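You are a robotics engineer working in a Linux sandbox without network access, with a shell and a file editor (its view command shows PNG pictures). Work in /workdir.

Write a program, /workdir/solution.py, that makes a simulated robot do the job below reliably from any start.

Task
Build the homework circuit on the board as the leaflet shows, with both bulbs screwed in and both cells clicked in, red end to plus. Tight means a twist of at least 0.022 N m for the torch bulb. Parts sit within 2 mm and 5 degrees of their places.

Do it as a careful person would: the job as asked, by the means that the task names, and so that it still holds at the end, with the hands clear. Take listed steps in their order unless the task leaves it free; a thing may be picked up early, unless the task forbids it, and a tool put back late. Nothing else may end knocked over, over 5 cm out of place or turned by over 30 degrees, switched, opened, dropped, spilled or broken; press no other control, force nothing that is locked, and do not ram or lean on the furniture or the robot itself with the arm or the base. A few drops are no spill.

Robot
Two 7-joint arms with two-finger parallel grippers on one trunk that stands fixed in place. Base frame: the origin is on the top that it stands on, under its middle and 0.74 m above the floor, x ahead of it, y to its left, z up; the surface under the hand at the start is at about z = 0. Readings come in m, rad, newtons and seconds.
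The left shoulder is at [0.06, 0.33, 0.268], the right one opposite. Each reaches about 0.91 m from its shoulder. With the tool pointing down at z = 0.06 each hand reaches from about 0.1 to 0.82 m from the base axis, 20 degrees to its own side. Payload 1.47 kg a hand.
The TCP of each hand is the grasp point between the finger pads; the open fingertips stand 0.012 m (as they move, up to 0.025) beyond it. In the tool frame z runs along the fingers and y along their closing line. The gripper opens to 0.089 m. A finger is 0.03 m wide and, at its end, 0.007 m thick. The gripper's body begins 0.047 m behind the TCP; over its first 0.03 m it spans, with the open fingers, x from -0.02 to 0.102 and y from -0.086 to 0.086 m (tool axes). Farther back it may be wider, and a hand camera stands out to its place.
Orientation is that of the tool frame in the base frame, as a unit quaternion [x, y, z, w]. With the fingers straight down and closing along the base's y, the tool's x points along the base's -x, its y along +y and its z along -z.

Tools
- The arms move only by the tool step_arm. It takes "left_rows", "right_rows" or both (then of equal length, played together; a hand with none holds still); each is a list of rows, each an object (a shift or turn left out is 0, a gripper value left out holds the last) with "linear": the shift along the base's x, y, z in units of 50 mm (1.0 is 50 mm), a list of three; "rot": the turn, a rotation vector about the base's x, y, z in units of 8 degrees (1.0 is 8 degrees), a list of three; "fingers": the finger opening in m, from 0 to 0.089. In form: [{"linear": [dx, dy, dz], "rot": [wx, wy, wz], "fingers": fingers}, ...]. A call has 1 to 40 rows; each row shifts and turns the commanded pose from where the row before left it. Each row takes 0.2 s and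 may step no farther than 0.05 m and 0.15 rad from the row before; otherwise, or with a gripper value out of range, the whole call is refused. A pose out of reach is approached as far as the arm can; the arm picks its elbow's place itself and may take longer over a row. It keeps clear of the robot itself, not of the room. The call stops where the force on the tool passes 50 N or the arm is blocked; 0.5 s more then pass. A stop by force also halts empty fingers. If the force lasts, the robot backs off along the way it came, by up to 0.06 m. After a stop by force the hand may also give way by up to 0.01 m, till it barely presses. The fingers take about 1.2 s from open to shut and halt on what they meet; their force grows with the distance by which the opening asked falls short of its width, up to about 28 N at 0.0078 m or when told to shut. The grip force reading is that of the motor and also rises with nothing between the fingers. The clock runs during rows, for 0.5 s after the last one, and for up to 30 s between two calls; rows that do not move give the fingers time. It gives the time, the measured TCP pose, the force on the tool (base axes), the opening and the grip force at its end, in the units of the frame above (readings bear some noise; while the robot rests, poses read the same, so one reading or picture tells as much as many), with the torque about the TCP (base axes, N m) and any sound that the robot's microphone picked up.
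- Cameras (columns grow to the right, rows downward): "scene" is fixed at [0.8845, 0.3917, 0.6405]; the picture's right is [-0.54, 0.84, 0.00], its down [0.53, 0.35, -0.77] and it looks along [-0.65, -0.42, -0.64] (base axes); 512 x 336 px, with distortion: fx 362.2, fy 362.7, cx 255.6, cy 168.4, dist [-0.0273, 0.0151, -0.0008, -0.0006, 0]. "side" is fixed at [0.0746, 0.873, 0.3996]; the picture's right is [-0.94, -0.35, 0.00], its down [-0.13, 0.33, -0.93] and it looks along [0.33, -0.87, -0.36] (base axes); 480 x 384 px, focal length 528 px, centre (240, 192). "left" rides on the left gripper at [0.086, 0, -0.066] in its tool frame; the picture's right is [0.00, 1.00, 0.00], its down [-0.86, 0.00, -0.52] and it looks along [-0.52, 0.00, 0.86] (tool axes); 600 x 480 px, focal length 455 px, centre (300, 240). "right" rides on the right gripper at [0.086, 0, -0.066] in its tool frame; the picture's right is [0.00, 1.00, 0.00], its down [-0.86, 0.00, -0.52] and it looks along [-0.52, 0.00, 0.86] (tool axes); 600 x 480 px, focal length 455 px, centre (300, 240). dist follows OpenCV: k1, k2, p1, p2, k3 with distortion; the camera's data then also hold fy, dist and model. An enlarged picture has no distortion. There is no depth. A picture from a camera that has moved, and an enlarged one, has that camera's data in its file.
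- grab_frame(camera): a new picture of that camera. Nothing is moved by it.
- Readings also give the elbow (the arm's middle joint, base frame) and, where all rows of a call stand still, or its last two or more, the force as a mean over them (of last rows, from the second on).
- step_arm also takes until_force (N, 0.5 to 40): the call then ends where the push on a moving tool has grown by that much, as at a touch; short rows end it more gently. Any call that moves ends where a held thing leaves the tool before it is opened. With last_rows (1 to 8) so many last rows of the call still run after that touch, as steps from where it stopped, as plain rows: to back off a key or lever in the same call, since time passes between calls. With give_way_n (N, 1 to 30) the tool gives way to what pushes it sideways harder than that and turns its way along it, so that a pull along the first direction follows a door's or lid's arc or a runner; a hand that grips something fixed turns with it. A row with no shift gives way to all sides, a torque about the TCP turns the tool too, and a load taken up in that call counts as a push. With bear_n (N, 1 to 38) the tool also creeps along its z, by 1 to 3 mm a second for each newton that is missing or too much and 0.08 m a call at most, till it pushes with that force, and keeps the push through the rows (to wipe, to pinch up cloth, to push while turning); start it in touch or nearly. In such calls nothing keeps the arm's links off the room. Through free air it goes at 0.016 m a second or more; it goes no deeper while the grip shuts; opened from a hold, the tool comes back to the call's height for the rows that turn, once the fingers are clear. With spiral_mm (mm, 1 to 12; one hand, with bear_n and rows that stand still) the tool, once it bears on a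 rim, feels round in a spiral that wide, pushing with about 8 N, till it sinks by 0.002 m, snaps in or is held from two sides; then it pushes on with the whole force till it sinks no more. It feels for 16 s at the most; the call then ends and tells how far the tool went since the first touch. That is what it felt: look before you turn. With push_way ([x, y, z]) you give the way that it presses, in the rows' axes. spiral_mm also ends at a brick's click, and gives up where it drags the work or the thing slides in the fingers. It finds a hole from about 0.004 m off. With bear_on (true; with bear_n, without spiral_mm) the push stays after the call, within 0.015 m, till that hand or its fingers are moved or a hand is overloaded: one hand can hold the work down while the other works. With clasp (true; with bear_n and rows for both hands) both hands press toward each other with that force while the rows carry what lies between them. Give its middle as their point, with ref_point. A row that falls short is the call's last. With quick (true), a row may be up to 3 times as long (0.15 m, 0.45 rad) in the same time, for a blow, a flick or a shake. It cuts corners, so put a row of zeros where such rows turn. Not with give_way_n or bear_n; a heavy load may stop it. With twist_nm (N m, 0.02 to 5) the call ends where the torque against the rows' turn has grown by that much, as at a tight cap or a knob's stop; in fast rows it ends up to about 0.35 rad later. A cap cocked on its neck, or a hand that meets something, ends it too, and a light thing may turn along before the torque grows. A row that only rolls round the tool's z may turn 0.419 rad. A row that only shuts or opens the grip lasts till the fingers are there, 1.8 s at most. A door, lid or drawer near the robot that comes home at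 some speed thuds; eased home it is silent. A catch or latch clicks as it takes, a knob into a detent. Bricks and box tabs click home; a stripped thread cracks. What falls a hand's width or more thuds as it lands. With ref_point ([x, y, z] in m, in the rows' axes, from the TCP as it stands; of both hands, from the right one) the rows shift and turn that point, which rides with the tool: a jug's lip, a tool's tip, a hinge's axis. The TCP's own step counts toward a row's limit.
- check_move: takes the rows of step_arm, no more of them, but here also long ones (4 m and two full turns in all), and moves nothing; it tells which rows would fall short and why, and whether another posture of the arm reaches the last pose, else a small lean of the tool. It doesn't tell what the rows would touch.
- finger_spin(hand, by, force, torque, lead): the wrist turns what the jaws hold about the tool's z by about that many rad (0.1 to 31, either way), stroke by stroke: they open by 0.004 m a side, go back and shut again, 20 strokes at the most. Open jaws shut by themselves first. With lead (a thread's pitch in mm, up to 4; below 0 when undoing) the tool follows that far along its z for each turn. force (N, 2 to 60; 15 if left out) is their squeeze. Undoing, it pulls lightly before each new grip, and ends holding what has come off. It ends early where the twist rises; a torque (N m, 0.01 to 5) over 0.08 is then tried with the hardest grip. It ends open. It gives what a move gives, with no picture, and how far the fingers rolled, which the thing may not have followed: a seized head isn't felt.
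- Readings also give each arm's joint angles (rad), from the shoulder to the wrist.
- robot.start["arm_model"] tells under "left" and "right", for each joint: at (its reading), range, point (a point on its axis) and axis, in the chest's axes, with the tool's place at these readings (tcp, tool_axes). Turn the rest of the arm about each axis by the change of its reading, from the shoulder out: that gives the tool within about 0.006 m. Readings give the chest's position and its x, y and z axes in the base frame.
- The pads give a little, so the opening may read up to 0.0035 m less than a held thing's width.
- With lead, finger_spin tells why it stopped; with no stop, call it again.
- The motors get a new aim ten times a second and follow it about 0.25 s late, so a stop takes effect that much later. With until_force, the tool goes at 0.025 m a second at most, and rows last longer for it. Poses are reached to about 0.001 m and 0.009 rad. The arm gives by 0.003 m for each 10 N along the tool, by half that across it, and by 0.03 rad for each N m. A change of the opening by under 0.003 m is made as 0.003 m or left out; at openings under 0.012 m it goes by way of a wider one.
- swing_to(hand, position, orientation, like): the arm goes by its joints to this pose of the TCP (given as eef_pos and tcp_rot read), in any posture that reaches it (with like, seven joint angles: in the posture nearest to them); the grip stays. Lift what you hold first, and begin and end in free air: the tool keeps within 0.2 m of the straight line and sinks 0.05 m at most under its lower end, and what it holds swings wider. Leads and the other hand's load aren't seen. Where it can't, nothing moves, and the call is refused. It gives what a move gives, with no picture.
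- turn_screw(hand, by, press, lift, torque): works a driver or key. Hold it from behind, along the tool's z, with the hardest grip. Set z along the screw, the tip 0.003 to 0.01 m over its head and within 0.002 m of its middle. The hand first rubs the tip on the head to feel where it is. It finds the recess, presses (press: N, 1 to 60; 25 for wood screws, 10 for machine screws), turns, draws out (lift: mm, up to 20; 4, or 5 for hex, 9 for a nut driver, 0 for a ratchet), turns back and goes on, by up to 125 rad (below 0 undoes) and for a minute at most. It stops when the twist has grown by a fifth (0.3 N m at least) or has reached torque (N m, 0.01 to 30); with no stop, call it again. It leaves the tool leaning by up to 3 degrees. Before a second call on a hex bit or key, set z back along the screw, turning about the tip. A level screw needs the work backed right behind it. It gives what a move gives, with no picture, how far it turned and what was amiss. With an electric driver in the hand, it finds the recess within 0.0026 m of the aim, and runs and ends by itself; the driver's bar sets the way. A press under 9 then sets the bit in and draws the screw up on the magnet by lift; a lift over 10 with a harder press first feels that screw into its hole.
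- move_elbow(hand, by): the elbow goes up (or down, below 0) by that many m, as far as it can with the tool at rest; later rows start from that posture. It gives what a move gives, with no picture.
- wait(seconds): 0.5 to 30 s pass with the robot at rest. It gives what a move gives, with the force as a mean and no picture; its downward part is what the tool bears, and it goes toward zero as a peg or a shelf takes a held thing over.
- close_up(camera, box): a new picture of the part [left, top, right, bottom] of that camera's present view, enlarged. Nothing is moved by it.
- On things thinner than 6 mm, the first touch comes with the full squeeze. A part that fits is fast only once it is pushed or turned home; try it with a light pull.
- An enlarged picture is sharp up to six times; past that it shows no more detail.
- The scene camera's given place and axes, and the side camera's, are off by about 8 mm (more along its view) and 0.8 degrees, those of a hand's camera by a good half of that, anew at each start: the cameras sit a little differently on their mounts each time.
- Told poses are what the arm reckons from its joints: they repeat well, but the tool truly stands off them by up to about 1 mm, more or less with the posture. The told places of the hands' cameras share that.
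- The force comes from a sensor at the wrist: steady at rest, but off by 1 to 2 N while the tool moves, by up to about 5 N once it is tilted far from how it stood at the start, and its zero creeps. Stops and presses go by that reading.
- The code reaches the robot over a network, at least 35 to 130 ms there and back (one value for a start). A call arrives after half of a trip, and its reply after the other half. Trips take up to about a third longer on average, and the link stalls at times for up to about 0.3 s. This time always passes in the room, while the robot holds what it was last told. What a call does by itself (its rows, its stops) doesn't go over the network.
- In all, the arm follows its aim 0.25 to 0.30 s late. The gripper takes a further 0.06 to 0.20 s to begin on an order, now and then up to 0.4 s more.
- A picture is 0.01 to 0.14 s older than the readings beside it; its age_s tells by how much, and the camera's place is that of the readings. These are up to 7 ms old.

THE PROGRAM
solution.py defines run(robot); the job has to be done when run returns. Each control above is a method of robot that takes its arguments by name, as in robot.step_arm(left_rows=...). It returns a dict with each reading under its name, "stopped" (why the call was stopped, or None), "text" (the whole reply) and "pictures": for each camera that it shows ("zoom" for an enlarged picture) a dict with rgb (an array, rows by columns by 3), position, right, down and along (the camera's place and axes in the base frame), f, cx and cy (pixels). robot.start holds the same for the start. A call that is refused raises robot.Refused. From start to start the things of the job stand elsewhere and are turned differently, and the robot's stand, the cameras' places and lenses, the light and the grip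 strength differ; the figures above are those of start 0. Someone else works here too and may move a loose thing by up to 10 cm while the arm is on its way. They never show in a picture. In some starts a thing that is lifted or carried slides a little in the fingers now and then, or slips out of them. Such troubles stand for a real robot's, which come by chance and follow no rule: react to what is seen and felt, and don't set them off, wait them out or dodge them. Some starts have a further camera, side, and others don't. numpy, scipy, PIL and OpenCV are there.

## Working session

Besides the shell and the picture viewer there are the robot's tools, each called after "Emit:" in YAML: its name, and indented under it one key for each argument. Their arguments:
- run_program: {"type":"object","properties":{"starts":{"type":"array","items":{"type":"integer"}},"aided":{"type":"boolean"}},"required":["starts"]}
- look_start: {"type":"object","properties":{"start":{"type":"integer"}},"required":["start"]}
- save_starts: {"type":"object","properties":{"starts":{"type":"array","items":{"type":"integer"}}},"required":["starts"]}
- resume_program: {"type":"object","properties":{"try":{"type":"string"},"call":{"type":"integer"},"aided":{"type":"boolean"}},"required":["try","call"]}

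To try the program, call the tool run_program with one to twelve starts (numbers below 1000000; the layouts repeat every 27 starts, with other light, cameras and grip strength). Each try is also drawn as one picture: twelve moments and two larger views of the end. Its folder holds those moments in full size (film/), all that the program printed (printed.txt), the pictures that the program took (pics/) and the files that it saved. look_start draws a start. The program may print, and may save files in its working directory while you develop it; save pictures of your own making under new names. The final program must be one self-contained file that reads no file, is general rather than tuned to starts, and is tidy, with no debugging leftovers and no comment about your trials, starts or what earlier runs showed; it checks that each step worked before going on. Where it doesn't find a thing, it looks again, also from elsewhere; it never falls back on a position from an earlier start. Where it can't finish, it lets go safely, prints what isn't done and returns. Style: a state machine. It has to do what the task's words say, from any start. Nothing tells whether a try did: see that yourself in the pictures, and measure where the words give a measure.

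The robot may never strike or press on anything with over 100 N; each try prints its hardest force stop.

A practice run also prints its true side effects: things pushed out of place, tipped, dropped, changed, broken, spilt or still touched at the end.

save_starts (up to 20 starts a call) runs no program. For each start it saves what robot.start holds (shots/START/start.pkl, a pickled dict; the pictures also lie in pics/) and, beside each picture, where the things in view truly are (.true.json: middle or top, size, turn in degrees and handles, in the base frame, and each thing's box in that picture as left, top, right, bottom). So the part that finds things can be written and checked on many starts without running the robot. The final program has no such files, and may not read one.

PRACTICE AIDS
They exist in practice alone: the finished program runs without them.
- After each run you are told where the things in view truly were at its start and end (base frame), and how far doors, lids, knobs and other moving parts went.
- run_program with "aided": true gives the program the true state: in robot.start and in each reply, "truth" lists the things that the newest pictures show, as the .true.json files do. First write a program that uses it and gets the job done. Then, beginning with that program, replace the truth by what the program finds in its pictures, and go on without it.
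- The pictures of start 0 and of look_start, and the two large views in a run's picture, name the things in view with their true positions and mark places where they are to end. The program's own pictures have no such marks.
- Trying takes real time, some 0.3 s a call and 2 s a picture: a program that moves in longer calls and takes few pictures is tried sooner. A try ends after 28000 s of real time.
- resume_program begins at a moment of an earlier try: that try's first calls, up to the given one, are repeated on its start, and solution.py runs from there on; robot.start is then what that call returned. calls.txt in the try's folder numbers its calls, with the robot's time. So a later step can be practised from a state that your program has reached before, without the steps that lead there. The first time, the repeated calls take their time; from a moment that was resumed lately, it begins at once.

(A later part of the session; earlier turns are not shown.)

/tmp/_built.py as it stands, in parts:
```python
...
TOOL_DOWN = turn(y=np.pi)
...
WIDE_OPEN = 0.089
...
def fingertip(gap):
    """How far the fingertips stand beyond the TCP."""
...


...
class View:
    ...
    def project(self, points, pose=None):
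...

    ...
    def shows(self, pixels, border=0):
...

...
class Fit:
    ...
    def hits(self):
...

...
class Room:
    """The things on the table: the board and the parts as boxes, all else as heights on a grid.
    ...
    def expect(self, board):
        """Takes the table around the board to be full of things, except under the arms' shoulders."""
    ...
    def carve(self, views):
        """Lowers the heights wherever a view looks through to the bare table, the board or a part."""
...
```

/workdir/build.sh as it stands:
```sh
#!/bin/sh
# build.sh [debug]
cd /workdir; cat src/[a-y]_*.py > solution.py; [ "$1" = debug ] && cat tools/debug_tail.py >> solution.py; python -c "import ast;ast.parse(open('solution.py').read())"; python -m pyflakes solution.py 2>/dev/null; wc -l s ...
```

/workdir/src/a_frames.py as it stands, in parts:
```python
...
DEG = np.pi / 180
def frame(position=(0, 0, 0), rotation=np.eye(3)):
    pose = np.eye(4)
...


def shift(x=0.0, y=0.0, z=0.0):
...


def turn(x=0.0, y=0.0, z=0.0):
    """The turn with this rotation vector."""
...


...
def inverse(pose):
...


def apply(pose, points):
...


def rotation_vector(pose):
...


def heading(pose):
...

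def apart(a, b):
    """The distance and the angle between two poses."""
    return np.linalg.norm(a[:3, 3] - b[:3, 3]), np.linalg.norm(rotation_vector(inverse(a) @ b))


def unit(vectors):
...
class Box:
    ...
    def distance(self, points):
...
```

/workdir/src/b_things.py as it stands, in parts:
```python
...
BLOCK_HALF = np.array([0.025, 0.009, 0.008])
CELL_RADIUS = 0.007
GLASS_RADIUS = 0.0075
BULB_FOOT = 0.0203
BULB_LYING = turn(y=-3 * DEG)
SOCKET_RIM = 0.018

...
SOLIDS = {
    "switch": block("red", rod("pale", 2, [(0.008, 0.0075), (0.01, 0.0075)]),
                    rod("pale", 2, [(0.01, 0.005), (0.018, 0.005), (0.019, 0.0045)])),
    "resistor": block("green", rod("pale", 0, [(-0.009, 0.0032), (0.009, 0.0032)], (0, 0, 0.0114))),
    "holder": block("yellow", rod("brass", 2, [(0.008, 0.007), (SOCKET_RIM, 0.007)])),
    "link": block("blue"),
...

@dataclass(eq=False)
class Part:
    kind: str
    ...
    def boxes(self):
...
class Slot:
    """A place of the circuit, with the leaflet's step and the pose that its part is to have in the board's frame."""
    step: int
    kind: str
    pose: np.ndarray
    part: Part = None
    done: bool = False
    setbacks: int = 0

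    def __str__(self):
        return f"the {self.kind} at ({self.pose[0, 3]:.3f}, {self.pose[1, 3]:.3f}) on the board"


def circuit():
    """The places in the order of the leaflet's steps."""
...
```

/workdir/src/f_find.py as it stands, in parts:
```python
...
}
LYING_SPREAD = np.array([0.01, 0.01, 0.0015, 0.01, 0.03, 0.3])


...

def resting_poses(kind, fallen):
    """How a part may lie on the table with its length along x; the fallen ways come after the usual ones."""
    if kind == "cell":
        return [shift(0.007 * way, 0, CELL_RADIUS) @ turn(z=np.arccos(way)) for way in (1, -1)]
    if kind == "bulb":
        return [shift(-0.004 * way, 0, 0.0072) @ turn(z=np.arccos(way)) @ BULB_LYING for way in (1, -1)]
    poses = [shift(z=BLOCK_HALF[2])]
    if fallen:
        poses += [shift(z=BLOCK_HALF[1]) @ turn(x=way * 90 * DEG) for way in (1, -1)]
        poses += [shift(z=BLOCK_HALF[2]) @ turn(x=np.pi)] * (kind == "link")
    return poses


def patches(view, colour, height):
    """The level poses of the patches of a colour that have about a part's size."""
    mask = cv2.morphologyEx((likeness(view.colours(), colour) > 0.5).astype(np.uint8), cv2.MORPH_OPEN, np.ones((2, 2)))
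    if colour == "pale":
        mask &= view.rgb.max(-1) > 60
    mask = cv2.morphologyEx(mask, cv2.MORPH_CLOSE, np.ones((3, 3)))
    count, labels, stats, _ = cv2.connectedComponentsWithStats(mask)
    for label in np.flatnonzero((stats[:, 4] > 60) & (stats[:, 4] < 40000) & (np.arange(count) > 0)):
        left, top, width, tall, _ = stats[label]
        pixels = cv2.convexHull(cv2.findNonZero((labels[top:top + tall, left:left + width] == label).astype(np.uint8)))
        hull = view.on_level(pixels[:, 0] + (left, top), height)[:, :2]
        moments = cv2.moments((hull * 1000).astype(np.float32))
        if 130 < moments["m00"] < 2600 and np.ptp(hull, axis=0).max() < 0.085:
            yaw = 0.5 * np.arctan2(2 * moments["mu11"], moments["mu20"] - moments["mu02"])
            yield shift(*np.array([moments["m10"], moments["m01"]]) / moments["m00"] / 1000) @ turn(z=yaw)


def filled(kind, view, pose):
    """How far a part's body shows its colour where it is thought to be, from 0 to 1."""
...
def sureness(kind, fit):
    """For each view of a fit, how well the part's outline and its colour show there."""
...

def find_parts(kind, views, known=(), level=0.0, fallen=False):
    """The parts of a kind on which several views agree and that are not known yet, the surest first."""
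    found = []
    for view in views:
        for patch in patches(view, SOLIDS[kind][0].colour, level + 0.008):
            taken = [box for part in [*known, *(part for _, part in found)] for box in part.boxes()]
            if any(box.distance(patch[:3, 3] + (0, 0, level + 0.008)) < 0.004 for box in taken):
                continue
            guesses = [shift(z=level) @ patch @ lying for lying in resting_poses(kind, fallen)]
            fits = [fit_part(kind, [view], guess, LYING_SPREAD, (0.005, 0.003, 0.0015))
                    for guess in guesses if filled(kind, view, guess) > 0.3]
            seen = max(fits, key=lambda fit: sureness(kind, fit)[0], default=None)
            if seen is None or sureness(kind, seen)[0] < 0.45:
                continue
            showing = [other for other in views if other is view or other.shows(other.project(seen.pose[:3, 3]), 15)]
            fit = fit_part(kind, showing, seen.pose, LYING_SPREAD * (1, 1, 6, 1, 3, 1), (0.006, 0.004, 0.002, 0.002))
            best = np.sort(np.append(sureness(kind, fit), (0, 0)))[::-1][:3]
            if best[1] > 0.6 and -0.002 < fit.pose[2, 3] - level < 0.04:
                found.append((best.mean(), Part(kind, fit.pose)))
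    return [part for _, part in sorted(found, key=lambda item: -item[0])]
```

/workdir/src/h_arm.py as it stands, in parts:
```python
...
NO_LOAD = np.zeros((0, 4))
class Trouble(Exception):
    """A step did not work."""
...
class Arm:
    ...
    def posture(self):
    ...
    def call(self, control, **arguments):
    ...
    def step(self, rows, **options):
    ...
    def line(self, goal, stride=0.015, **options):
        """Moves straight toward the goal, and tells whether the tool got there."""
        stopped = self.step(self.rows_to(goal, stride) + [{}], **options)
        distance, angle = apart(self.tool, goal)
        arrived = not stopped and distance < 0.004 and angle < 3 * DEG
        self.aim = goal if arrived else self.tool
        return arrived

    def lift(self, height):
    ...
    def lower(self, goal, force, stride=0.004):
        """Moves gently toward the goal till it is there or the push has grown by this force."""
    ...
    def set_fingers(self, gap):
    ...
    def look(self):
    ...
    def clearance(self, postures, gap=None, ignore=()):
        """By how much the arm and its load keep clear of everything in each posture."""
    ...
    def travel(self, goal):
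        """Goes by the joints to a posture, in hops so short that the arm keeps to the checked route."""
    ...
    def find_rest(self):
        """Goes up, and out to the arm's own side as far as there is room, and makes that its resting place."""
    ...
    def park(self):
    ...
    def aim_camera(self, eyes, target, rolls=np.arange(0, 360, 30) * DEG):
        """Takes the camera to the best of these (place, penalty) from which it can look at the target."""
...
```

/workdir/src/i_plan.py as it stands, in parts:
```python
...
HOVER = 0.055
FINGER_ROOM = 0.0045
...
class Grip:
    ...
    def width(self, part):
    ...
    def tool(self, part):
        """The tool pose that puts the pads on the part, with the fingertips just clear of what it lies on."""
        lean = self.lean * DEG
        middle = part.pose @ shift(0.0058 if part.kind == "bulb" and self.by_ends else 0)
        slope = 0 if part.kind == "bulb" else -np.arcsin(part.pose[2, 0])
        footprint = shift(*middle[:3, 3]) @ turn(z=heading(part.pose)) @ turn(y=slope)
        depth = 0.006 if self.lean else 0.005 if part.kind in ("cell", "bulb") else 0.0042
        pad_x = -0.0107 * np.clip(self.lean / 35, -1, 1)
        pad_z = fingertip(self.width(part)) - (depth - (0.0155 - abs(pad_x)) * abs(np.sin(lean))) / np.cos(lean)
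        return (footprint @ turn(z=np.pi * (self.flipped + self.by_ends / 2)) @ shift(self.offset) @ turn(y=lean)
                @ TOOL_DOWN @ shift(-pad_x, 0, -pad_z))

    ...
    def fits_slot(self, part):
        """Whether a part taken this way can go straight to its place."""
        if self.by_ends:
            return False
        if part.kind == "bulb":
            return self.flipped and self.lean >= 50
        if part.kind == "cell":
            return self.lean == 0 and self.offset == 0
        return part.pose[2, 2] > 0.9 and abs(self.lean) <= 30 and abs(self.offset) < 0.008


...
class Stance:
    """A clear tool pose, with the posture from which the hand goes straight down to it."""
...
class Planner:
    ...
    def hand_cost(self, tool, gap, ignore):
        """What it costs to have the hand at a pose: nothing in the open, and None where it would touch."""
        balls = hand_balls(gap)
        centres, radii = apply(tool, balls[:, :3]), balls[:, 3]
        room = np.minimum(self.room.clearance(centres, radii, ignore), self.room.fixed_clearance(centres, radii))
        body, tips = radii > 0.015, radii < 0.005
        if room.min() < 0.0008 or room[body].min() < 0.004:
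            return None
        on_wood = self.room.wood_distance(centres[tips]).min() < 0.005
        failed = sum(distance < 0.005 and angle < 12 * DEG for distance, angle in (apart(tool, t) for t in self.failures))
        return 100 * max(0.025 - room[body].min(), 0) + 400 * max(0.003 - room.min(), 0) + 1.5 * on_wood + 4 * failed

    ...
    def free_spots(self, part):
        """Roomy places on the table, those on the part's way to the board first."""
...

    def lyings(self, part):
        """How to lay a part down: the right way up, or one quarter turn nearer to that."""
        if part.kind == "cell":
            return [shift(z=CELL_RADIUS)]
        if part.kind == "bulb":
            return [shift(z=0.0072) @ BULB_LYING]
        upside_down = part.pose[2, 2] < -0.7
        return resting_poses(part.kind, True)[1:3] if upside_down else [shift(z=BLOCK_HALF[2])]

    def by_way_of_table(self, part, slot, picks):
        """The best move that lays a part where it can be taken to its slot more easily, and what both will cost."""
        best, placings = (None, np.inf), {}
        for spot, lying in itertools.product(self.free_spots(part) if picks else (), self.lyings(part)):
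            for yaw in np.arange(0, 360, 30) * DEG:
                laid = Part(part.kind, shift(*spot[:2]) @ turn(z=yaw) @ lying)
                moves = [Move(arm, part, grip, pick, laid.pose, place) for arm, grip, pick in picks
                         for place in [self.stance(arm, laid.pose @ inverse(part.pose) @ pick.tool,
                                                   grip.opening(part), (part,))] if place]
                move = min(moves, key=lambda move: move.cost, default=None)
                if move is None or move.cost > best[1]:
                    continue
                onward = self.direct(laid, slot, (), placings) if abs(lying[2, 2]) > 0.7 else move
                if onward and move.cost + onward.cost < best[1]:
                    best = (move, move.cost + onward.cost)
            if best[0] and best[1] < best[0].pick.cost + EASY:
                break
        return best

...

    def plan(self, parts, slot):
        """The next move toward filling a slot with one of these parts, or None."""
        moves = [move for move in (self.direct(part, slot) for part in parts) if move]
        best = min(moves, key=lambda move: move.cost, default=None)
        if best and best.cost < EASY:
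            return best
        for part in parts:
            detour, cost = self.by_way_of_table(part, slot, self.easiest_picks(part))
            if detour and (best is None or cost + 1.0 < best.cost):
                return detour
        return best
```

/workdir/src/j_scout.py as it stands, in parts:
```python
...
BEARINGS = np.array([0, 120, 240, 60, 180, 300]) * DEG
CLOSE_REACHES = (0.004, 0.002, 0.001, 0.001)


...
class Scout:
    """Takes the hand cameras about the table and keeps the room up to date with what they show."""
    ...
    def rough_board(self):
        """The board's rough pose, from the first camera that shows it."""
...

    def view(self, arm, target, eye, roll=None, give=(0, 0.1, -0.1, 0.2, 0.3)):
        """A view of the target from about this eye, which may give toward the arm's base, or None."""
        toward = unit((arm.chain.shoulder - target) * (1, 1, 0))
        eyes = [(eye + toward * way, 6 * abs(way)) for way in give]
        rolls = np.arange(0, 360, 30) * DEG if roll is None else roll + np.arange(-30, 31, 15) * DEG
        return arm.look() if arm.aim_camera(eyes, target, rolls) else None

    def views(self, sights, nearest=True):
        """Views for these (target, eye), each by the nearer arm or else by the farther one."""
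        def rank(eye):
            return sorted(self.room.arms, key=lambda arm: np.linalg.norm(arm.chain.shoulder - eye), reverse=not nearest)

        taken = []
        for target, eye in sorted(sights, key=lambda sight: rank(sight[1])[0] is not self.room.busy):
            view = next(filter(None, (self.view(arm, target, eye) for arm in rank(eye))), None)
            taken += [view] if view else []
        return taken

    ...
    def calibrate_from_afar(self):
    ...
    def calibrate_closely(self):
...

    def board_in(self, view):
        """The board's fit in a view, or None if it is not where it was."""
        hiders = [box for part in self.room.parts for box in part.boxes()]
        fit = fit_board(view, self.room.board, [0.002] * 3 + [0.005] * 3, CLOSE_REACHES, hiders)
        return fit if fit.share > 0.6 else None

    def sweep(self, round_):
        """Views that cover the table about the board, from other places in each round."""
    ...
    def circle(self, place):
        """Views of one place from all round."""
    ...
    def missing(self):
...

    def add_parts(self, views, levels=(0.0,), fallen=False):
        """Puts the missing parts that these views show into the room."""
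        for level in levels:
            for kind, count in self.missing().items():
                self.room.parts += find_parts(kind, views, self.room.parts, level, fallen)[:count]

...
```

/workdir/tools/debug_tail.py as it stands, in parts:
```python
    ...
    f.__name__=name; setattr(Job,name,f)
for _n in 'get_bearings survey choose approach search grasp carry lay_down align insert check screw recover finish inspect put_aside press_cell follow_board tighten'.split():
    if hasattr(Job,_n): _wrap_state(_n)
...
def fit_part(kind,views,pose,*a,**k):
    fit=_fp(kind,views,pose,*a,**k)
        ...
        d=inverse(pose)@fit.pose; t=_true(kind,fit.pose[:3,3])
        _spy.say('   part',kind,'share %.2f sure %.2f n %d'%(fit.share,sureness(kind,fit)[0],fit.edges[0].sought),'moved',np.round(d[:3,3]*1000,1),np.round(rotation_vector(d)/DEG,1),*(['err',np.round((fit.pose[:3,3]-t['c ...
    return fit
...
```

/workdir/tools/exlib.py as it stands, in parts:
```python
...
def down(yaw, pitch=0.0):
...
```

View /workdir/runs/014_start0/film.png

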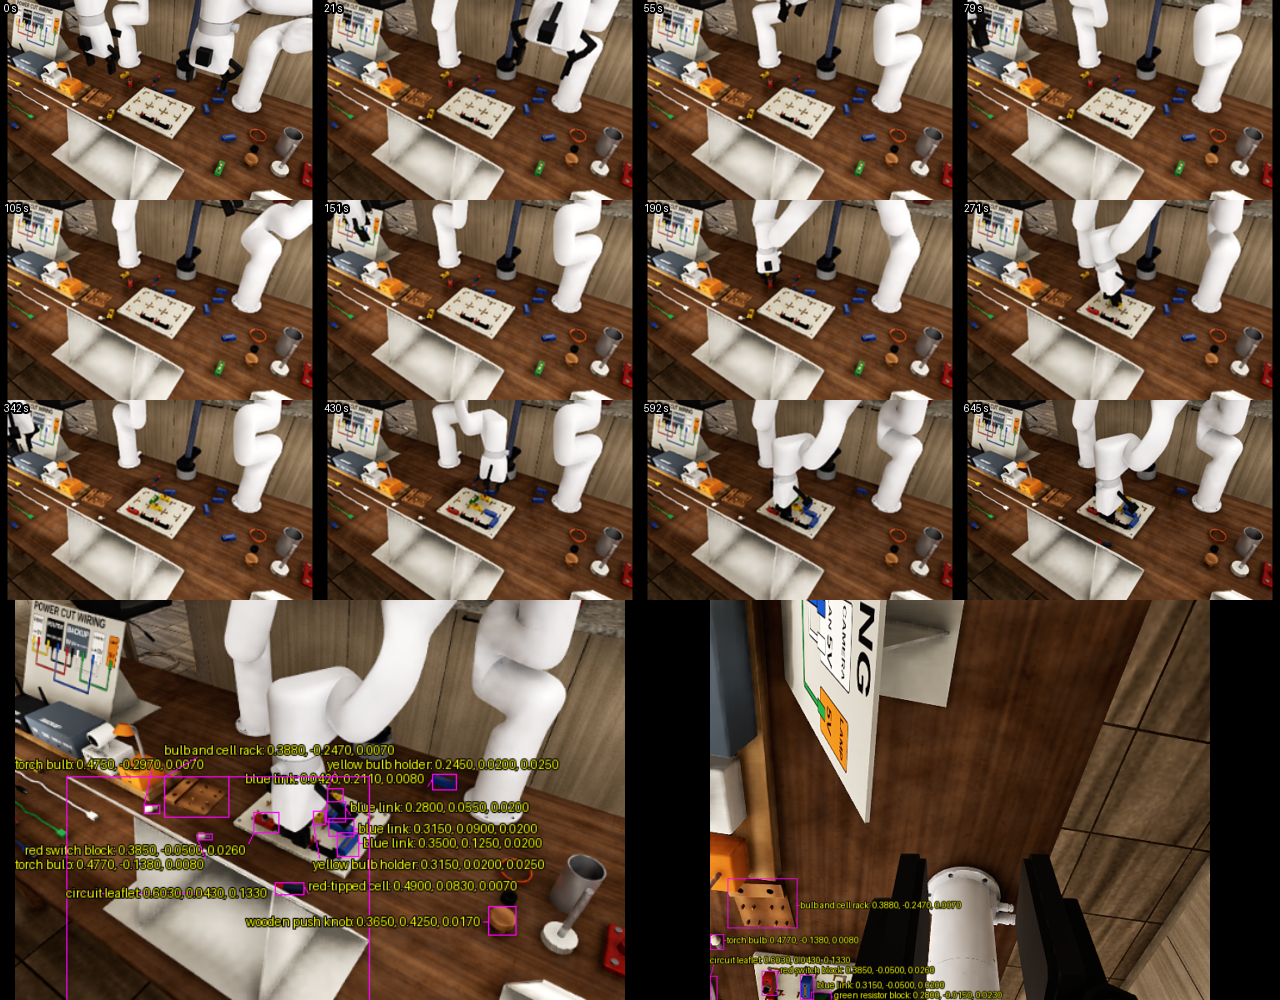

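```bash
cd /workdir; python - <<'E'
def sub(f,a,b):
    s=open(f).read(); assert s.count(a)==1,(f,a,s.count(a)); open(f,'w').write(s.replace(a,b))
def between(f,a,b,new):
    s=open(f).read(); i=s.index(a); j=s.index(b,i) if b else len(s); open(f,'w').write(s[:i]+new+s[j:])
sub('src/b_things.py','BULB_LYING = turn(y=-3 * DEG)\n','BULB_THREAD = 0.004\n')
sub('src/b_things.py','    setbacks: int = 0\n','')
sub('src/b_things.py','''@dataclass(eq=False)
class Part:''','''def lyings(kind):
    """How a part may lie on the table with its length along x: the right way up, on its sides, upside down."""
    if kind == "cell":
        return [shift(z=CELL_RADIUS)]
    if kind == "bulb":
        return [shift(z=0.0072) @ turn(y=-3 * DEG)]
    sides = [shift(z=BLOCK_HALF[1]) @ turn(x=way * 90 * DEG) for way in (1, -1)]
    return [shift(z=BLOCK_HALF[2]), *sides] + [shift(z=BLOCK_HALF[2]) @ turn(x=np.pi)] * (kind == "link")


def flat_on_table(kind, pose):
    """The pose laid flat on the table if it is nearly so, else None."""
    for lying in lyings(kind):
        flat = shift(*pose[:2, 3]) @ turn(z=heading(pose)) @ lying
        if close_to(flat, pose, 0.0035, 8 * DEG):
            return flat
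    return None


@dataclass(eq=False)
class Part:''')
sub('src/a_frames.py','''def apart(a, b):
    """The distance and the angle between two poses."""
    return np.linalg.norm(a[:3, 3] - b[:3, 3]), np.linalg.norm(rotation_vector(inverse(a) @ b))
''','''def close_to(a, b, distance, angle):
    return np.linalg.norm(a[:3, 3] - b[:3, 3]) < distance and np.linalg.norm(rotation_vector(inverse(a) @ b)) < angle
''')
sub('src/h_arm.py','''        distance, angle = apart(self.tool, goal)
        arrived = not stopped and distance < 0.004 and angle < 3 * DEG
''','''        arrived = not stopped and close_to(self.tool, goal, 0.004, 3 * DEG)
''')
sub('src/i_plan.py','''sum(distance < 0.005 and angle < 12 * DEG for distance, angle in (apart(tool, t) for t in self.failures))''','''sum(close_to(tool, failure, 0.005, 12 * DEG) for failure in self.failures)''')
between('src/i_plan.py','    def lyings(self, part):','    def by_way_of_table','')
sub('src/i_plan.py','''        best, placings = (None, np.inf), {}
        for spot, lying in itertools.product(self.free_spots(part) if picks else (), self.lyings(part)):''','''        best, placings = (None, np.inf), {}
        ways = lyings(part.kind)[1:3] if part.pose[2, 2] < -0.7 else lyings(part.kind)[:1]
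        for spot, lying in itertools.product(self.free_spots(part) if picks else (), ways):''')
sub('src/i_plan.py','depth = 0.006 if self.lean else 0.005 if part.kind in ("cell", "bulb") else 0.0042','depth = 0.006 if self.lean else 0.0042')
sub('src/i_plan.py','return self.lean == 0 and self.offset == 0','return self.lean == 0 and abs(self.offset) < 0.008')
sub('src/f_find.py','LYING_SPREAD = np.array([0.01, 0.01, 0.0015, 0.01, 0.03, 0.3])\n','''
# How far a fit may move a part along and about its own axes.
FLAT_SPREAD = np.array([0.01, 0.01, 0.0001, 0.001, 0.001, 0.3])
FREE_SPREAD = np.array([0.01, 0.01, 0.01, 0.01, 0.1, 0.3])
''')
between('src/f_find.py','def resting_poses','def patches','')
between('src/f_find.py','def find_parts',None,'''def best_guess(kind, view, patch, fallen):
    """The fit in one view of the way to lie that best explains a patch of the part's first colour, or None."""
    if kind in ("cell", "bulb"):
        off_centre = shift(0.007 if kind == "cell" else -0.004)
        guesses = [patch @ turn(z=way) @ off_centre @ lyings(kind)[0] for way in (0, np.pi)]
    else:
        guesses = [patch @ lying for lying in lyings(kind)[:None if fallen else 1]]
    fits = [fit_part(kind, [view], guess, flat_spread(guess), (0.008, 0.004, 0.0015))
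            for guess in guesses if filled(kind, view, guess) > 0.3]
    return max(fits, key=lambda fit: sureness(kind, fit)[0], default=None)


def flat_spread(pose):
    return FLAT_SPREAD if abs(pose[2, 2]) > 0.7 else FLAT_SPREAD[[0, 2, 1, 3, 5, 4]]


def find_parts(kind, views, known, level, fallen):
    """The parts of a kind on which several views agree and that are not known yet, the surest first."""
    def taken(place, parts):
        return any(box.distance(place) < 0.004 for part in parts for box in part.boxes())

    found = []
    for view in views:
        for patch in patches(view, SOLIDS[kind][0].colour, level + 0.008):
            if taken(patch[:3, 3] + (0, 0, level + 0.008), [*known, *(part for score, part in found if score > 0.9)]):
                continue
            seen = best_guess(kind, view, shift(z=level) @ patch, fallen)
            if seen is None or sureness(kind, seen)[0] < 0.45:
                continue
            showing = [other for other in views if other is view or other.shows(other.project(seen.pose[:3, 3]), 15)]
            fit = fit_part(kind, showing, seen.pose, FREE_SPREAD, (0.006, 0.004, 0.002, 0.002))
            best = np.sort(np.append(sureness(kind, fit), (0, 0)))[::-1][:3]
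            if best[1] > 0.6 and 0.003 < fit.pose[2, 3] < 0.055:
                flat = flat_on_table(kind, fit.pose)
                found.append((best.mean(), Part(kind, fit.pose if flat is None else flat)))
    parts = []
    for _, part in sorted(found, key=lambda item: -item[0]):
        if not taken(part.pose[:3, 3], [*known, *parts]):
            parts.append(part)
    return parts


''')
between('src/j_scout.py','    def view(self, arm','    def views(','''    def view(self, arm, target, eye, roll=None, give=(0, 0.1, -0.1, 0.2, 0.3)):
        """A view of the target from about this eye, which may give toward the arm's base, or None."""
        toward = unit((arm.chain.shoulder - target) * (1, 1, 0))
        eyes = [(eye + toward * way, 6 * abs(way)) for way in give]
        rolls = np.arange(0, 360, 30) * DEG if roll is None else roll + np.arange(-30, 31, 15) * DEG
        if not arm.aim_camera(eyes, target, rolls):
            return None
        if arm.gap < 0.08 and arm.clearance(arm.posture[None], WIDE_OPEN)[0] > 0.01:
            arm.set_fingers(WIDE_OPEN)
        return arm.look()

''')
between('src/j_scout.py','    def add_parts',None,'''    def add_parts(self, views, fallen):
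        """Puts the missing parts that these views show into the room, and tells whether all are there now."""
        for level in (0.0, 0.016):
            for kind, count in self.missing().items():
                self.room.parts += find_parts(kind, views, self.room.parts, level, fallen)[:count]
        return not self.missing()

    def complete(self, views, first_round, fallen):
        """Adds to the views till they show every part."""
        for round_ in range(first_round, SWEEPS):
            if self.add_parts(views, fallen):
                return True
            views += self.sweep(round_)
        return self.add_parts(views, fallen)

    def part_in(self, view, part, pose, spread):
        """A part's pose as a close view shows it, or None if it is not about at the pose."""
        hiders = [box for other in self.room.parts if other is not part for box in other.boxes()]
        fit = fit_part(part.kind, [view], pose, spread, CLOSE_REACHES, hiders)
        return fit.pose if sureness(part.kind, fit)[0] > 0.5 else None


def hold_in(view, kind, hold):
    """A held part's pose in the tool frame. The pads keep it in their plane, but it may have slid and pitched."""
    steady = fit_part(kind, [view], view.tool @ hold, STEADY_SPREAD, (0.002, 0.001))
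    slid = fit_part(kind, [view], view.tool @ hold, SLID_SPREAD, (0.008, 0.005, 0.002, 0.001))
    return inverse(view.tool) @ (slid if slid.hits()[0] > 1.15 * steady.hits()[0] + 3 else steady).pose


''')
sub('src/j_scout.py','CLOSE_REACHES = (0.004, 0.002, 0.001, 0.001)\n','''SWEEPS = 4
CLOSE_REACHES = (0.004, 0.002, 0.001, 0.001)
STEADY_SPREAD = np.array([0.0003, 0.0005, 0.00003, 0.0005, 0.0005, 0.0005])
SLID_SPREAD = np.array([0.005, 0.0005, 0.001, 0.0005, 0.1, 0.0005])
''')
sub('src/j_scout.py','''    def board_in(self, view):
        """The board's fit in a view, or None if it is not where it was."""
        hiders = [box for part in self.room.parts for box in part.boxes()]''','''    def board_in(self, view, held=()):
        """The board's fit in a close view, or None if too little of it shows."""
        hiders = [box for part in [*self.room.parts, *held] for box in part.boxes()]''')
sub('src/j_scout.py','''    def views(self, sights, nearest=True):''','''    def views(self, sights):''')
sub('src/j_scout.py',''', reverse=not nearest)''',''')''')
sub('src/i_plan.py','''    def plan(self''','''    def from_above(self, place, gap, yaws, part):
        """The best (arm, stance) that has the fingertips at a place on a part, pointing down, or None."""
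        tools = [shift(*place) @ shift(z=fingertip(gap)) @ turn(z=yaw) @ TOOL_DOWN for yaw in yaws]
        found = [(arm, self.stance(arm, tool, gap, (part,))) for arm in self.room.arms for tool in tools]
        return min((item for item in found if item[1]), default=None,
                   key=lambda item: item[1].cost + (item[0] is not self.room.busy))

    def plan(self''')
E
cat > src/k_job.py <<'E'
# ---------------------------------------------------------------------------------------------------------------------
# The job
# ---------------------------------------------------------------------------------------------------------------------

START_HEIGHT = 0.36
ABOVE_SEAT = 0.015
TOUCH = 4.0
CELL_PUSHES = (20.0, 40.0)
BULB_TWIST = 0.06
BULB_PITCH_MM = 1.8
MOST_SETBACKS = 10
RAISED_SPREAD = np.array([0.004, 0.004, 0.0005, 0.002, 0.01, 0.15])


def load_balls(kind, hold):
    """Balls that cover a held part, in the tool frame."""
    points = np.concatenate([solid.points for solid in SOLIDS[kind]])
    span = Box.between(points.min(0), points.max(0))
    radius = span.half[1:].max()
    centres = [(x, 0, 0) for x in np.linspace(-1, 1, 5) * (span.half[0] - 0.7 * radius)]
    return np.insert(apply(hold @ span.pose, centres), 3, radius, axis=1)


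class Job:
    """A state machine: each state is a method that returns the next state."""

    def __init__(self, robot):
        self.room = Room()
        self.arms = [Arm(robot, hand, self.room) for hand in ("left", "right")]
        self.scout = Scout(robot, self.room)
        self.planner = Planner(self.room)
        self.slots = circuit()
        self.slot = self.move = self.hold = self.seat = self.last_seen = None
        self.surveyed = False
        self.setbacks = self.misses = 0

    def run(self):
        state = self.get_bearings
        while state:
            try:
                state = state()
            except Trouble as trouble:
                print(f"{state.__name__}: {trouble}")
                self.setbacks += 1
                state = self.recover if self.setbacks < MOST_SETBACKS + 4 else None
        for slot in self.slots:
            if not slot.done:
                print(f"not done: {slot}")

    @property
    def arm(self):
        return self.room.busy

    def loose(self, kind):
        placed = [slot.part for slot in self.slots]
        return [part for part in self.room.parts if part.kind == kind and part not in placed]

    def lose(self, part):
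        """Forgets where a part is, and begins the search for it there."""
        if part in self.room.parts:
            self.room.parts.remove(part)
        for slot in self.slots:
            if slot.part is part:
                slot.part, slot.done = None, False
        self.last_seen = part.pose[:3, 3] * (1, 1, 0)
        self.setbacks += 1
        return self.search

    def let_go(self):
        arm, part = self.arm, self.move.part
        part.pose = arm.tool @ self.hold
        arm.set_fingers(self.move.grip.opening(part))
        self.room.parts.append(part)
        self.hold, arm.load = None, NO_LOAD
        arm.lift(HOVER)

    def above_seat(self):
        return (self.arm.tool @ self.hold)[2, 3] - self.seat[2, 3]

    def hover_over(self, place, gap, yaws):
        """Takes the fingers straight above a place on the slot's part, and gives the tool pose at that place."""
        found = self.planner.from_above(place, gap, yaws, self.slot.part)
        if found is None:
            raise Trouble(f"no hand gets to {self.slot} from above")
        arm, stance = found
        arm.set_fingers(gap)
        arm.travel(stance.hover)
        return stance.tool

    # States: finding out what is where

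    def get_bearings(self):
        for arm in self.arms:
            if not arm.line(shift(z=max(START_HEIGHT - arm.tool[2, 3], 0)) @ arm.aim, stride=0.03):
                raise Trouble(f"the {arm.hand} arm did not rise")
            arm.rest = arm.posture
        self.room.expect(self.scout.rough_board())
        for arm in self.arms:
            arm.find_rest()
        return self.survey

    def survey(self):
        views = self.scout.calibrate_from_afar() + self.scout.sweep(0)
        self.room.carve(views)
        self.scout.calibrate_closely()
        self.scout.complete(views, 1, fallen=False)
        self.room.expect(self.room.board)
        self.room.carve(views)
        self.surveyed = True
        return self.choose

    def search(self):
        if not self.scout.complete(self.scout.circle(self.last_seen), 0, fallen=True):
            print(f"not found: {', '.join(self.scout.missing())}")
        return self.choose

    def choose(self):
        waiting = [slot for slot in self.slots if not slot.done]
        if not waiting or self.setbacks >= MOST_SETBACKS:
            return self.finish
        for self.slot in (slot for slot in waiting if slot.step == waiting[0].step):
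            if self.slot.part:
                return self.fasten()
            self.move = self.planner.plan(self.loose(self.slot.kind), self.slot)
            if self.move:
                return self.approach
        print(f"there is no way to fill {self.slot}")
        self.setbacks += 3
        for part in self.loose(self.slot.kind):
            return self.lose(part)
        self.last_seen = self.room.board[:3, 3]
        return self.search

    # States: moving a part

    def approach(self):
        arm, part, grip = self.move.arm, self.move.part, self.move.grip
        arm.set_fingers(grip.opening(part))
        arm.travel(self.move.pick.hover)
        spread = RAISED_SPREAD if flat_on_table(part.kind, part.pose) is None else flat_spread(part.pose)
        pose = self.scout.part_in(arm.look(), part, part.pose, spread)
        if pose is None:
            print(f"the {part.kind} is not where it was")
            return self.lose(part)
        part.pose = pose
        if self.planner.stance(arm, grip.tool(part), grip.opening(part), (part,)) is None:
            raise Trouble(f"there is no room for the fingers at the {part.kind}")
        return self.grasp

    def grasp(self):
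        arm, part, grip = self.arm, self.move.part, self.move.grip
        tool = grip.tool(part)
        self.planner.failures.append(tool)
        if not (arm.line(shift(z=HOVER) @ tool, stride=0.005) and arm.lower(tool, TOUCH)):
            raise Trouble(f"the fingers met something on their way to the {part.kind}")
        arm.set_fingers(grip.width(part) - (0.006 if part.kind == "bulb" else 0.012))
        if not -0.0035 < arm.gap - grip.width(part) < 0.002:
            raise Trouble(f"the fingers closed to {arm.gap:.4f} m on the {part.kind}")
        self.planner.failures.pop()
        view = arm.look()
        self.hold = inverse(tool) @ part.pose
        self.hold[[0, 2], 3] = (inverse(view.tool) @ part.pose)[[0, 2], 3]
        self.room.parts.remove(part)
        arm.load, self.misses = load_balls(part.kind, self.hold), 0
        if not arm.lift(HOVER):
            raise Trouble(f"the {part.kind} did not come up: {arm.reply['stopped']}")
        return self.carry

    def carry(self):
        self.arm.travel(self.move.place.hover)
        return self.align if self.move.slot else self.lay_down

    def lay_down(self):
        arm, part = self.arm, self.move.part
        tool = self.move.goal @ inverse(self.hold)
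        if arm.lower(shift(z=0.01) @ tool, TOUCH):
            arm.lower(shift(z=-0.004) @ tool, TOUCH, stride=0.001)
        if arm.gap < self.move.grip.width(part) - 0.004 or arm.tool[2, 3] > tool[2, 3] + 0.012:
            raise Trouble(f"the {part.kind} did not get down to the table")
        self.let_go()
        part.pose = self.move.goal
        self.setbacks += 1
        return self.choose

    def align(self):
        arm, kind, gripped = self.arm, self.move.part.kind, self.hold
        on_board = inverse(self.room.board) @ self.move.goal
        for height in (ABOVE_SEAT + 0.005, ABOVE_SEAT):
            view = arm.look()
            self.hold = hold_in(view, kind, gripped)
            fit = self.scout.board_in(view, [Part(kind, view.tool @ self.hold)])
            self.seat = (fit.pose if fit else self.room.board) @ on_board
            goal = shift(z=height) @ self.seat @ inverse(self.hold)
            if not arm.lower(goal if height > ABOVE_SEAT else goal @ inverse(view.tool) @ arm.aim, TOUCH):
                raise Trouble(f"the {kind} met something above its place")
        return self.insert

    def insert(self):
        arm, part = self.arm, self.move.part
        deep_enough = 0.0075 if part.kind == "cell" else 0.002
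        arm.lower(shift(z=-ABOVE_SEAT - 0.003) @ arm.aim, TOUCH, stride=0.001)
        if self.above_seat() > deep_enough:
            arm.step([{}] * 3, bear_n=6, spiral_mm=3, push_way=[0, 0, -1])
            arm.aim = arm.tool
        if self.above_seat() > deep_enough or arm.gap < self.move.grip.width(part) - 0.004:
            raise Trouble(f"the {part.kind} stays {self.above_seat():.4f} m above its seat")
        self.let_go()
        part.pose, self.slot.part = self.move.goal, part
        return self.fasten()

    def fasten(self):
        return {"cell": self.press, "bulb": self.screw}.get(self.slot.kind, self.check)

    def press(self):
        cell = self.slot.part
        self.arm.look()
        tool = self.hover_over(cell.pose[:3, 3] + (0, 0, CELL_RADIUS), 0.0, heading(cell.pose) + np.array([0, np.pi]))
        arm = self.arm
        arm.lower(shift(z=0.012) @ tool, TOUCH)
        for push in CELL_PUSHES:
            arm.lower(shift(z=-0.016) @ tool, push, stride=0.001)
        arm.lift(HOVER)
        arm.set_fingers(0.03)
        return self.check

    def screw(self):
        bulb, opening = self.slot.part, 2 * (GLASS_RADIUS + FINGER_ROOM)
        tool = self.hover_over(bulb.pose[:3, 3] - (0, 0, 0.004), opening, np.arange(0, 360, 20) * DEG)
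        arm = self.arm
        self.scout.part_in(arm.look(), bulb, bulb.pose, FREE_SPREAD * (0.01, 0.3, 0.3, 0.01, 0.1, 0.03))
        if not arm.lower(tool, TOUCH):
            raise Trouble("the fingers met something on their way to the bulb")
        arm.call("finger_spin", hand=arm.hand, by=20, force=20, torque=BULB_TWIST, lead=BULB_PITCH_MM)
        arm.aim = arm.tool
        arm.lift(HOVER)
        bulb.pose = shift(z=-BULB_THREAD) @ bulb.pose
        return self.check

    def check(self):
        part, view = self.slot.part, self.arm.look()
        fit = self.scout.board_in(view)
        seat = (fit.pose if fit else self.room.board) @ inverse(self.room.board) @ part.pose
        pose = self.scout.part_in(view, part, seat, FLAT_SPREAD if part.kind != "bulb" else FLAT_SPREAD[[2, 0, 1, 3, 4, 4]])
        if pose is None or not close_to(pose, seat, 0.002, 4 * DEG):
            print(f"{self.slot} does not look right")
        self.slot.done, self.setbacks = True, 0
        return self.choose

    # States: mishaps and the end

    def recover(self):
        if not self.surveyed:
            return self.get_bearings if self.setbacks < 3 else self.finish
        arm = self.arm
        if arm is None:
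            return self.choose
        if self.hold is None:
            if arm.tool[2, 3] < 0.08:
                arm.set_fingers(min(arm.gap + 2 * FINGER_ROOM, WIDE_OPEN))
                arm.lift(HOVER)
            return self.choose
        part = self.move.part
        part.pose = arm.tool @ self.hold
        if arm.tool[2, 3] < 0.08:
            arm.lift(0.03)
        if arm.gap < self.move.grip.width(part) - 0.004:
            self.hold, arm.load = None, NO_LOAD
            return self.lose(part)
        self.misses += 1
        return self.carry if self.misses < 2 and self.setbacks < MOST_SETBACKS else self.put_aside

    def put_aside(self):
        move = self.move
        held = (move.arm, move.grip, Stance(move.part.pose @ inverse(self.hold), move.arm.posture, 0.0))
        self.move = self.planner.by_way_of_table(move.part, self.slot, [held])[0] or move
        self.planner.failures.append(move.place.tool)
        return self.carry

    def finish(self):
        for arm in self.arms:
            arm.park()


def run(robot):
    Job(robot).run()
E
sed -i "s/inspect put_aside press_cell follow_board tighten/inspect put_aside press/" tools/debug_tail.py
python - <<'E'
s=open('/workdir/tools/debug_tail.py').read()
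s=s.replace("'share %.2f sure %.2f n %d'%(fit.share,sureness(kind,fit)[0],fit.edges[0].sought)","'hits %d/%d sure %.2f'%(fit.hits()[0],fit.edges[0].sought,sureness(kind,fit)[0])")
s=s.replace("np.round((fit.pose[:3,3]-t['centre'])*1000,1)","np.round((fit.pose[:3,3]-t['centre']+(0,0,{'switch':.0055,'resistor':.0033,'holder':.005}.get(kind,0)))*1000,1)")
open('/workdir/tools/debug_tail.py','w').write(s)
E
./build.sh debug
```

```text
1834 solution.py
```

Emit:
run_program:
  starts: [0,9,1,4]
  aided: true

```text
start 0: the program ran to its end; ended at 1018 s after 549 calls; force stops 0; side effects: none; picture: runs/015_start0/film.png
truly, at the start (base frame, m): blue link middle [0.18, 0.007, 0.008], turned -61.0 degrees; blue link middle [0.042, 0.211, 0.008], turned 93.0 degrees; blue link middle [0.201, 0.198, 0.008], turned 33.0 degrees; blue link middle [0.301, 0.331, 0.008], turned -48.0 degrees; blue link middle [0.118, 0.219, 0.008], turned -60.0 degrees; red switch block middle [0.221, -0.195, 0.014], turned 41.0 degrees; green resistor block middle [0.441, 0.348, 0.011], turned -178.0 degrees; yellow bulb holder middle [0.183, -0.261, 0.013], turned 175.0 degrees; yellow bulb holder middle [0.444, -0.121, 0.013], turned 27.0 degrees; torch bulb middle [0.475, -0.297, 0.007], turned -112.0 degrees; red-tipped cell middle [0.122, -0.102, 0.007], turned 180.0 degrees; torch bulb middle [0.477, -0.138, 0.008], turned -158.0 degrees; red-tipped cell middle [0.191, -0.071, 0.007], turned -132.0 degrees; circuit leaflet middle [0.603, 0.043, 0.133], turned -90.0 degrees; bulb and cell rack middle [0.388, -0.247, 0.007], turned -82.0 degrees; wooden push knob middle [0.365, 0.425, 0.017], turned -90.0 degrees
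truly, at the end (base frame, m): blue link middle [0.28, 0.055, 0.02], turned 0.0 degrees; blue link middle [0.35, -0.085, 0.02], turned 180.0 degrees; blue link middle [0.35, 0.125, 0.02], turned 180.0 degrees; blue link middle [0.315, 0.09, 0.02], turned -90.0 degrees; blue link middle [0.315, -0.05, 0.02], turned 90.0 degrees; red switch block middle [0.385, -0.051, 0.026], turned 90.0 degrees; green resistor block middle [0.28, -0.015, 0.023], turned 180.0 degrees; yellow bulb holder middle [0.315, 0.02, 0.025], turned 89.0 degrees; yellow bulb holder middle [0.245, 0.02, 0.025], turned 91.0 degrees; torch bulb middle [0.245, 0.02, 0.043], turned -108.0 degrees; red-tipped cell middle [0.385, 0.02, 0.023], turned -90.0 degrees; torch bulb middle [0.315, 0.02, 0.043], turned 132.0 degrees; red-tipped cell middle [0.385, 0.09, 0.023], turned -90.0 degrees; steel barrel middle [0.245, 0.515, 0.045], turned -90.0 degrees
the bulb is not where it was
real 976 s, 549 calls, 108 pictures

start 9: the program ran to its end; ended at 365 s after 238 calls; force stops 0; side effects: none; picture: runs/015_start9/film.png
truly, at the start (base frame, m): blue link middle [0.107, 0.063, 0.008], turned 44.0 degrees; blue link middle [0.369, 0.275, 0.008], turned -152.0 degrees; blue link middle [0.072, 0.178, 0.008], turned -127.0 degrees; blue link middle [0.381, 0.215, 0.008], turned 169.0 degrees; blue link middle [0.16, 0.238, 0.008], turned 66.0 degrees; red switch block middle [0.246, -0.14, 0.014], turned -65.0 degrees; green resistor block middle [0.296, 0.331, 0.011], turned 8.0 degrees; yellow bulb holder middle [0.106, -0.244, 0.013], turned -3.0 degrees; yellow bulb holder middle [0.082, -0.055, 0.013], turned -177.0 degrees; torch bulb middle [0.186, -0.126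, 0.007], turned -87.0 degrees; red-tipped cell middle [0.064, -0.196, 0.007], turned -140.0 degrees; torch bulb middle [0.564, -0.19, 0.007], turned -79.0 degrees; red-tipped cell middle [0.361, -0.078, 0.007], turned 25.0 degrees; circuit leaflet middle [0.557, 0.115, 0.133], turned -87.0 degrees; bulb and cell rack middle [0.363, -0.189, 0.007], turned -99.0 degrees; wooden push knob middle [0.315, 0.475, 0.017], turned -90.0 degrees
truly, at the end (base frame, m): blue link middle [0.107, 0.063, 0.008], turned 44.0 degrees; blue link middle [0.369, 0.275, 0.008], turned -152.0 degrees; blue link middle [0.072, 0.178, 0.008], turned -127.0 degrees; blue link middle [0.381, 0.215, 0.008], turned 169.0 degrees; blue link middle [0.16, 0.238, 0.008], turned 66.0 degrees; red switch block middle [0.335, 0.0, 0.026], turned 90.0 degrees; green resistor block middle [0.23, 0.035, 0.023], turned 180.0 degrees; yellow bulb holder middle [0.106, -0.244, 0.013], turned -3.0 degrees; yellow bulb holder middle [0.265, 0.07, 0.025], turned 90.0 degrees; torch bulb middle [0.186, -0.126, 0.007], turned -87.0 degrees; red-tipped cell middle [0.064, -0.196, 0.007], turned -140.0 degrees; torch bulb middle [0.564, -0.19, 0.007], turned -79.0 degrees; red-tipped cell middle [0.361, -0.078, 0.007], turned 25.0 degrees; steel barrel middle [0.195, 0.565, 0.045], turned -90.0 degrees; white piston middle [0.29, 0.565, 0.066], turned -90.0 degrees
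approach: swing_to was refused: it found no way there; nothing moved
approach: swing_to was refused: it found no way there; nothing moved
approach: swing_to was refused: it found no way there; nothing moved
approach: swing_to was refused: it found no way there; nothing moved
approach: swing_to was refused: it found no way there; nothing moved
approach: swing_to was refused: it found no way there; nothing moved
approach: swing_to was refused: it found no way there; nothing moved
approach: swing_to was refused: it found no way there; nothing moved
approach: swing_to was refused: it found no way there; nothing moved
approach: swing_to was refused: it found no way there; nothing moved
not done: the holder at (-0.070, 0.000) on the board
not done: the link at (0.035, 0.105) on the board
not done: the link at (0.000, 0.070) on the board
not done: the link at (-0.035, 0.035) on the board
not done: the link at (0.000, -0.070) on the board
not done: the link at (0.035, -0.105) on the board
not done: the cell at (0.070, 0.000) on the board
not done: the cell at (0.070, 0.070) on the board
not done: the bulb at (0.000, 0.000) on the board
not done: the bulb at (-0.070, 0.000) on the board
real 343 s, 238 calls, 46 pictures

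start 1: the program ran to its end; ended at 309 s after 209 calls; force stops 0; side effects: none; picture: runs/015_start1/film.png
truly, at the start (base frame, m): blue link middle [0.285, 0.689, 0.008], turned 175.0 degrees; blue link middle [0.327, 0.753, 0.008], turned 59.0 degrees; blue link middle [0.286, 0.634, 0.008], turned 173.0 degrees; blue link middle [0.365, 0.632, 0.008], turned 166.0 degrees; blue link middle [0.144, 0.572, 0.008], turned -48.0 degrees; red switch block middle [0.185, 0.447, 0.014], turned -115.0 degrees; green resistor block middle [0.252, 0.589, 0.011], turned 15.0 degrees; yellow bulb holder middle [0.157, 0.347, 0.013], turned 81.0 degrees; yellow bulb holder middle [0.244, 0.056, 0.013], turned 110.0 degrees; torch bulb middle [0.086, 0.135, 0.007], turned -133.0 degrees; red-tipped cell middle [0.324, 0.021, 0.007], turned -106.0 degrees; torch bulb middle [0.228, 0.117, 0.007], turned -109.0 degrees; red-tipped cell middle [0.251, 0.214, 0.007], turned 111.0 degrees; bulb and cell rack middle [0.395, 0.177, 0.007], turned -90.0 degrees; white plug middle [0.559, 0.01, 0.005], turned 0.0 degrees; orange seal ring middle [0.228, 0.82, 0.004], turned -90.0 degrees
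truly, at the end (base frame, m): blue link middle [0.285, 0.689, 0.008], turned 175.0 degrees; blue link middle [0.327, 0.753, 0.008], turned 59.0 degrees; blue link middle [0.286, 0.634, 0.008], turned 173.0 degrees; blue link middle [0.365, 0.632, 0.008], turned 166.0 degrees; blue link middle [0.144, 0.572, 0.008], turned -48.0 degrees; red switch block middle [0.385, 0.35, 0.026], turned -90.0 degrees; green resistor block middle [0.28, 0.385, 0.023], turned 0.0 degrees; yellow bulb holder middle [0.157, 0.347, 0.013], turned 81.0 degrees; yellow bulb holder middle [0.315, 0.42, 0.025], turned -90.0 degrees; torch bulb middle [0.086, 0.135, 0.007], turned -133.0 degrees; red-tipped cell middle [0.324, 0.021, 0.007], turned -106.0 degrees; torch bulb middle [0.228, 0.117, 0.007], turned -109.0 degrees; red-tipped cell middle [0.251, 0.214, 0.007], turned 111.0 degrees; orange seal ring middle [0.228, 0.82, 0.004], turned -90.0 degrees; steel barrel middle [0.245, 0.915, 0.045], turned -90.0 degrees; rubber buffer middle [0.3, 0.825, 0.007], turned -90.0 degrees
the switch is not where it was
approach: swing_to was refused: it found no way there; nothing moved
approach: swing_to was refused: it found no way there; nothing moved
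approach: swing_to was refused: it found no way there; nothing moved
approach: swing_to was refused: it found no way there; nothing moved
approach: swing_to was refused: it found no way there; nothing moved
approach: swing_to was refused: it found no way there; nothing moved
approach: swing_to was refused: it found no way there; nothing moved
approach: swing_to was refused: it found no way there; nothing moved
approach: swing_to was refused: it found no way there; nothing moved
approach: swing_to was refused: it found no way there; nothing moved
not done: the holder at (-0.070, 0.000) on the board
not done: the link at (0.035, 0.105) on the board
not done: the link at (0.000, 0.070) on the board
not done: the link at (-0.035, 0.035) on the board
not done: the link at (0.000, -0.070) on the board
not done: the link at (0.035, -0.105) on the board
not done: the cell at (0.070, 0.000) on the board
not done: the cell at (0.070, 0.070) on the board
not done: the bulb at (0.000, 0.000) on the board
not done: the bulb at (-0.070, 0.000) on the board
real 306 s, 209 calls, 47 pictures

start 4: the program ran to its end; ended at 1325 s after 877 calls; force stops 0; side effects: none; picture: runs/015_start4/film.png
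truly, at the start (base frame, m): blue link middle [0.195, 0.096, 0.008], turned 9.0 degrees; blue link middle [0.389, 0.133, 0.008], turned 19.0 degrees; blue link middle [0.362, 0.257, 0.008], turned 63.0 degrees; blue link middle [0.283, 0.237, 0.008], turned -106.0 degrees; blue link middle [0.169, -0.027, 0.008], turned 69.0 degrees; red switch block middle [0.175, -0.236, 0.014], turned -160.0 degrees; green resistor block middle [0.306, 0.112, 0.011], turned -47.0 degrees; yellow bulb holder middle [0.439, -0.369, 0.013], turned 170.0 degrees; yellow bulb holder middle [0.153, -0.145, 0.013], turned 7.0 degrees; torch bulb middle [0.311, -0.259, 0.007], turned -120.0 degrees; red-tipped cell middle [0.574, -0.36, 0.007], turned 169.0 degrees; torch bulb middle [0.338, -0.35, 0.012], turned 79.0 degrees; red-tipped cell middle [0.239, -0.386, 0.007], turned 146.0 degrees; circuit leaflet middle [0.589, -0.074, 0.133], turned -81.0 degrees; bulb and cell rack middle [0.336, -0.347, 0.007], turned -83.0 degrees; wooden push knob middle [0.365, 0.325, 0.017], turned -90.0 degrees
truly, at the end (base frame, m): blue link middle [0.315, -0.15, 0.02], turned 90.0 degrees; blue link middle [0.35, -0.185, 0.02], turned 179.0 degrees; blue link middle [0.35, 0.025, 0.02], turned -180.0 degrees; blue link middle [0.315, -0.011, 0.02], turned 90.0 degrees; blue link middle [0.28, -0.045, 0.02], turned 180.0 degrees; red switch block middle [0.385, -0.15, 0.026], turned 90.0 degrees; green resistor block middle [0.28, -0.115, 0.023], turned 0.0 degrees; yellow bulb holder middle [0.245, -0.08, 0.025], turned 90.0 degrees; yellow bulb holder middle [0.315, -0.08, 0.025], turned 91.0 degrees; torch bulb middle [0.287, -0.228, 0.007], turned -49.0 degrees; red-tipped cell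 middle [0.385, -0.08, 0.023], turned -90.0 degrees; torch bulb middle [0.315, -0.08, 0.043], turned 1.0 degrees; red-tipped cell middle [0.385, -0.01, 0.023], turned -90.0 degrees; red crossbar middle [0.212, 0.77, 0.007], turned -90.0 degrees; pillar block middle [0.325, 0.722, 0.013], turned 0.0 degrees; white filling horn middle [0.311, 0.807, 0.013], turned -90.0 degrees
grasp: the fingers closed to 0.0047 m on the link
the link is not where it was
there is no way to fill the link at (0.035, -0.105) on the board
approach: the right arm did not get to where it was sent: None
the cell at (0.070, 0.000) on the board does not look right
the cell at (0.070, 0.070) on the board does not look right
align: the bulb met something above its place
align: the bulb met something above its place
align: the bulb met something above its place
align: the bulb met something above its place
align: the bulb met something above its place
the bulb is not where it was
the bulb is not where it was
there is no way to fill the bulb at (-0.070, 0.000) on the board
the bulb is not where it was
there is no way to fill the bulb at (-0.070, 0.000) on the board
not done: the bulb at (-0.070, 0.000) on the board
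real 1229 s, 877 calls, 217 pictures
```

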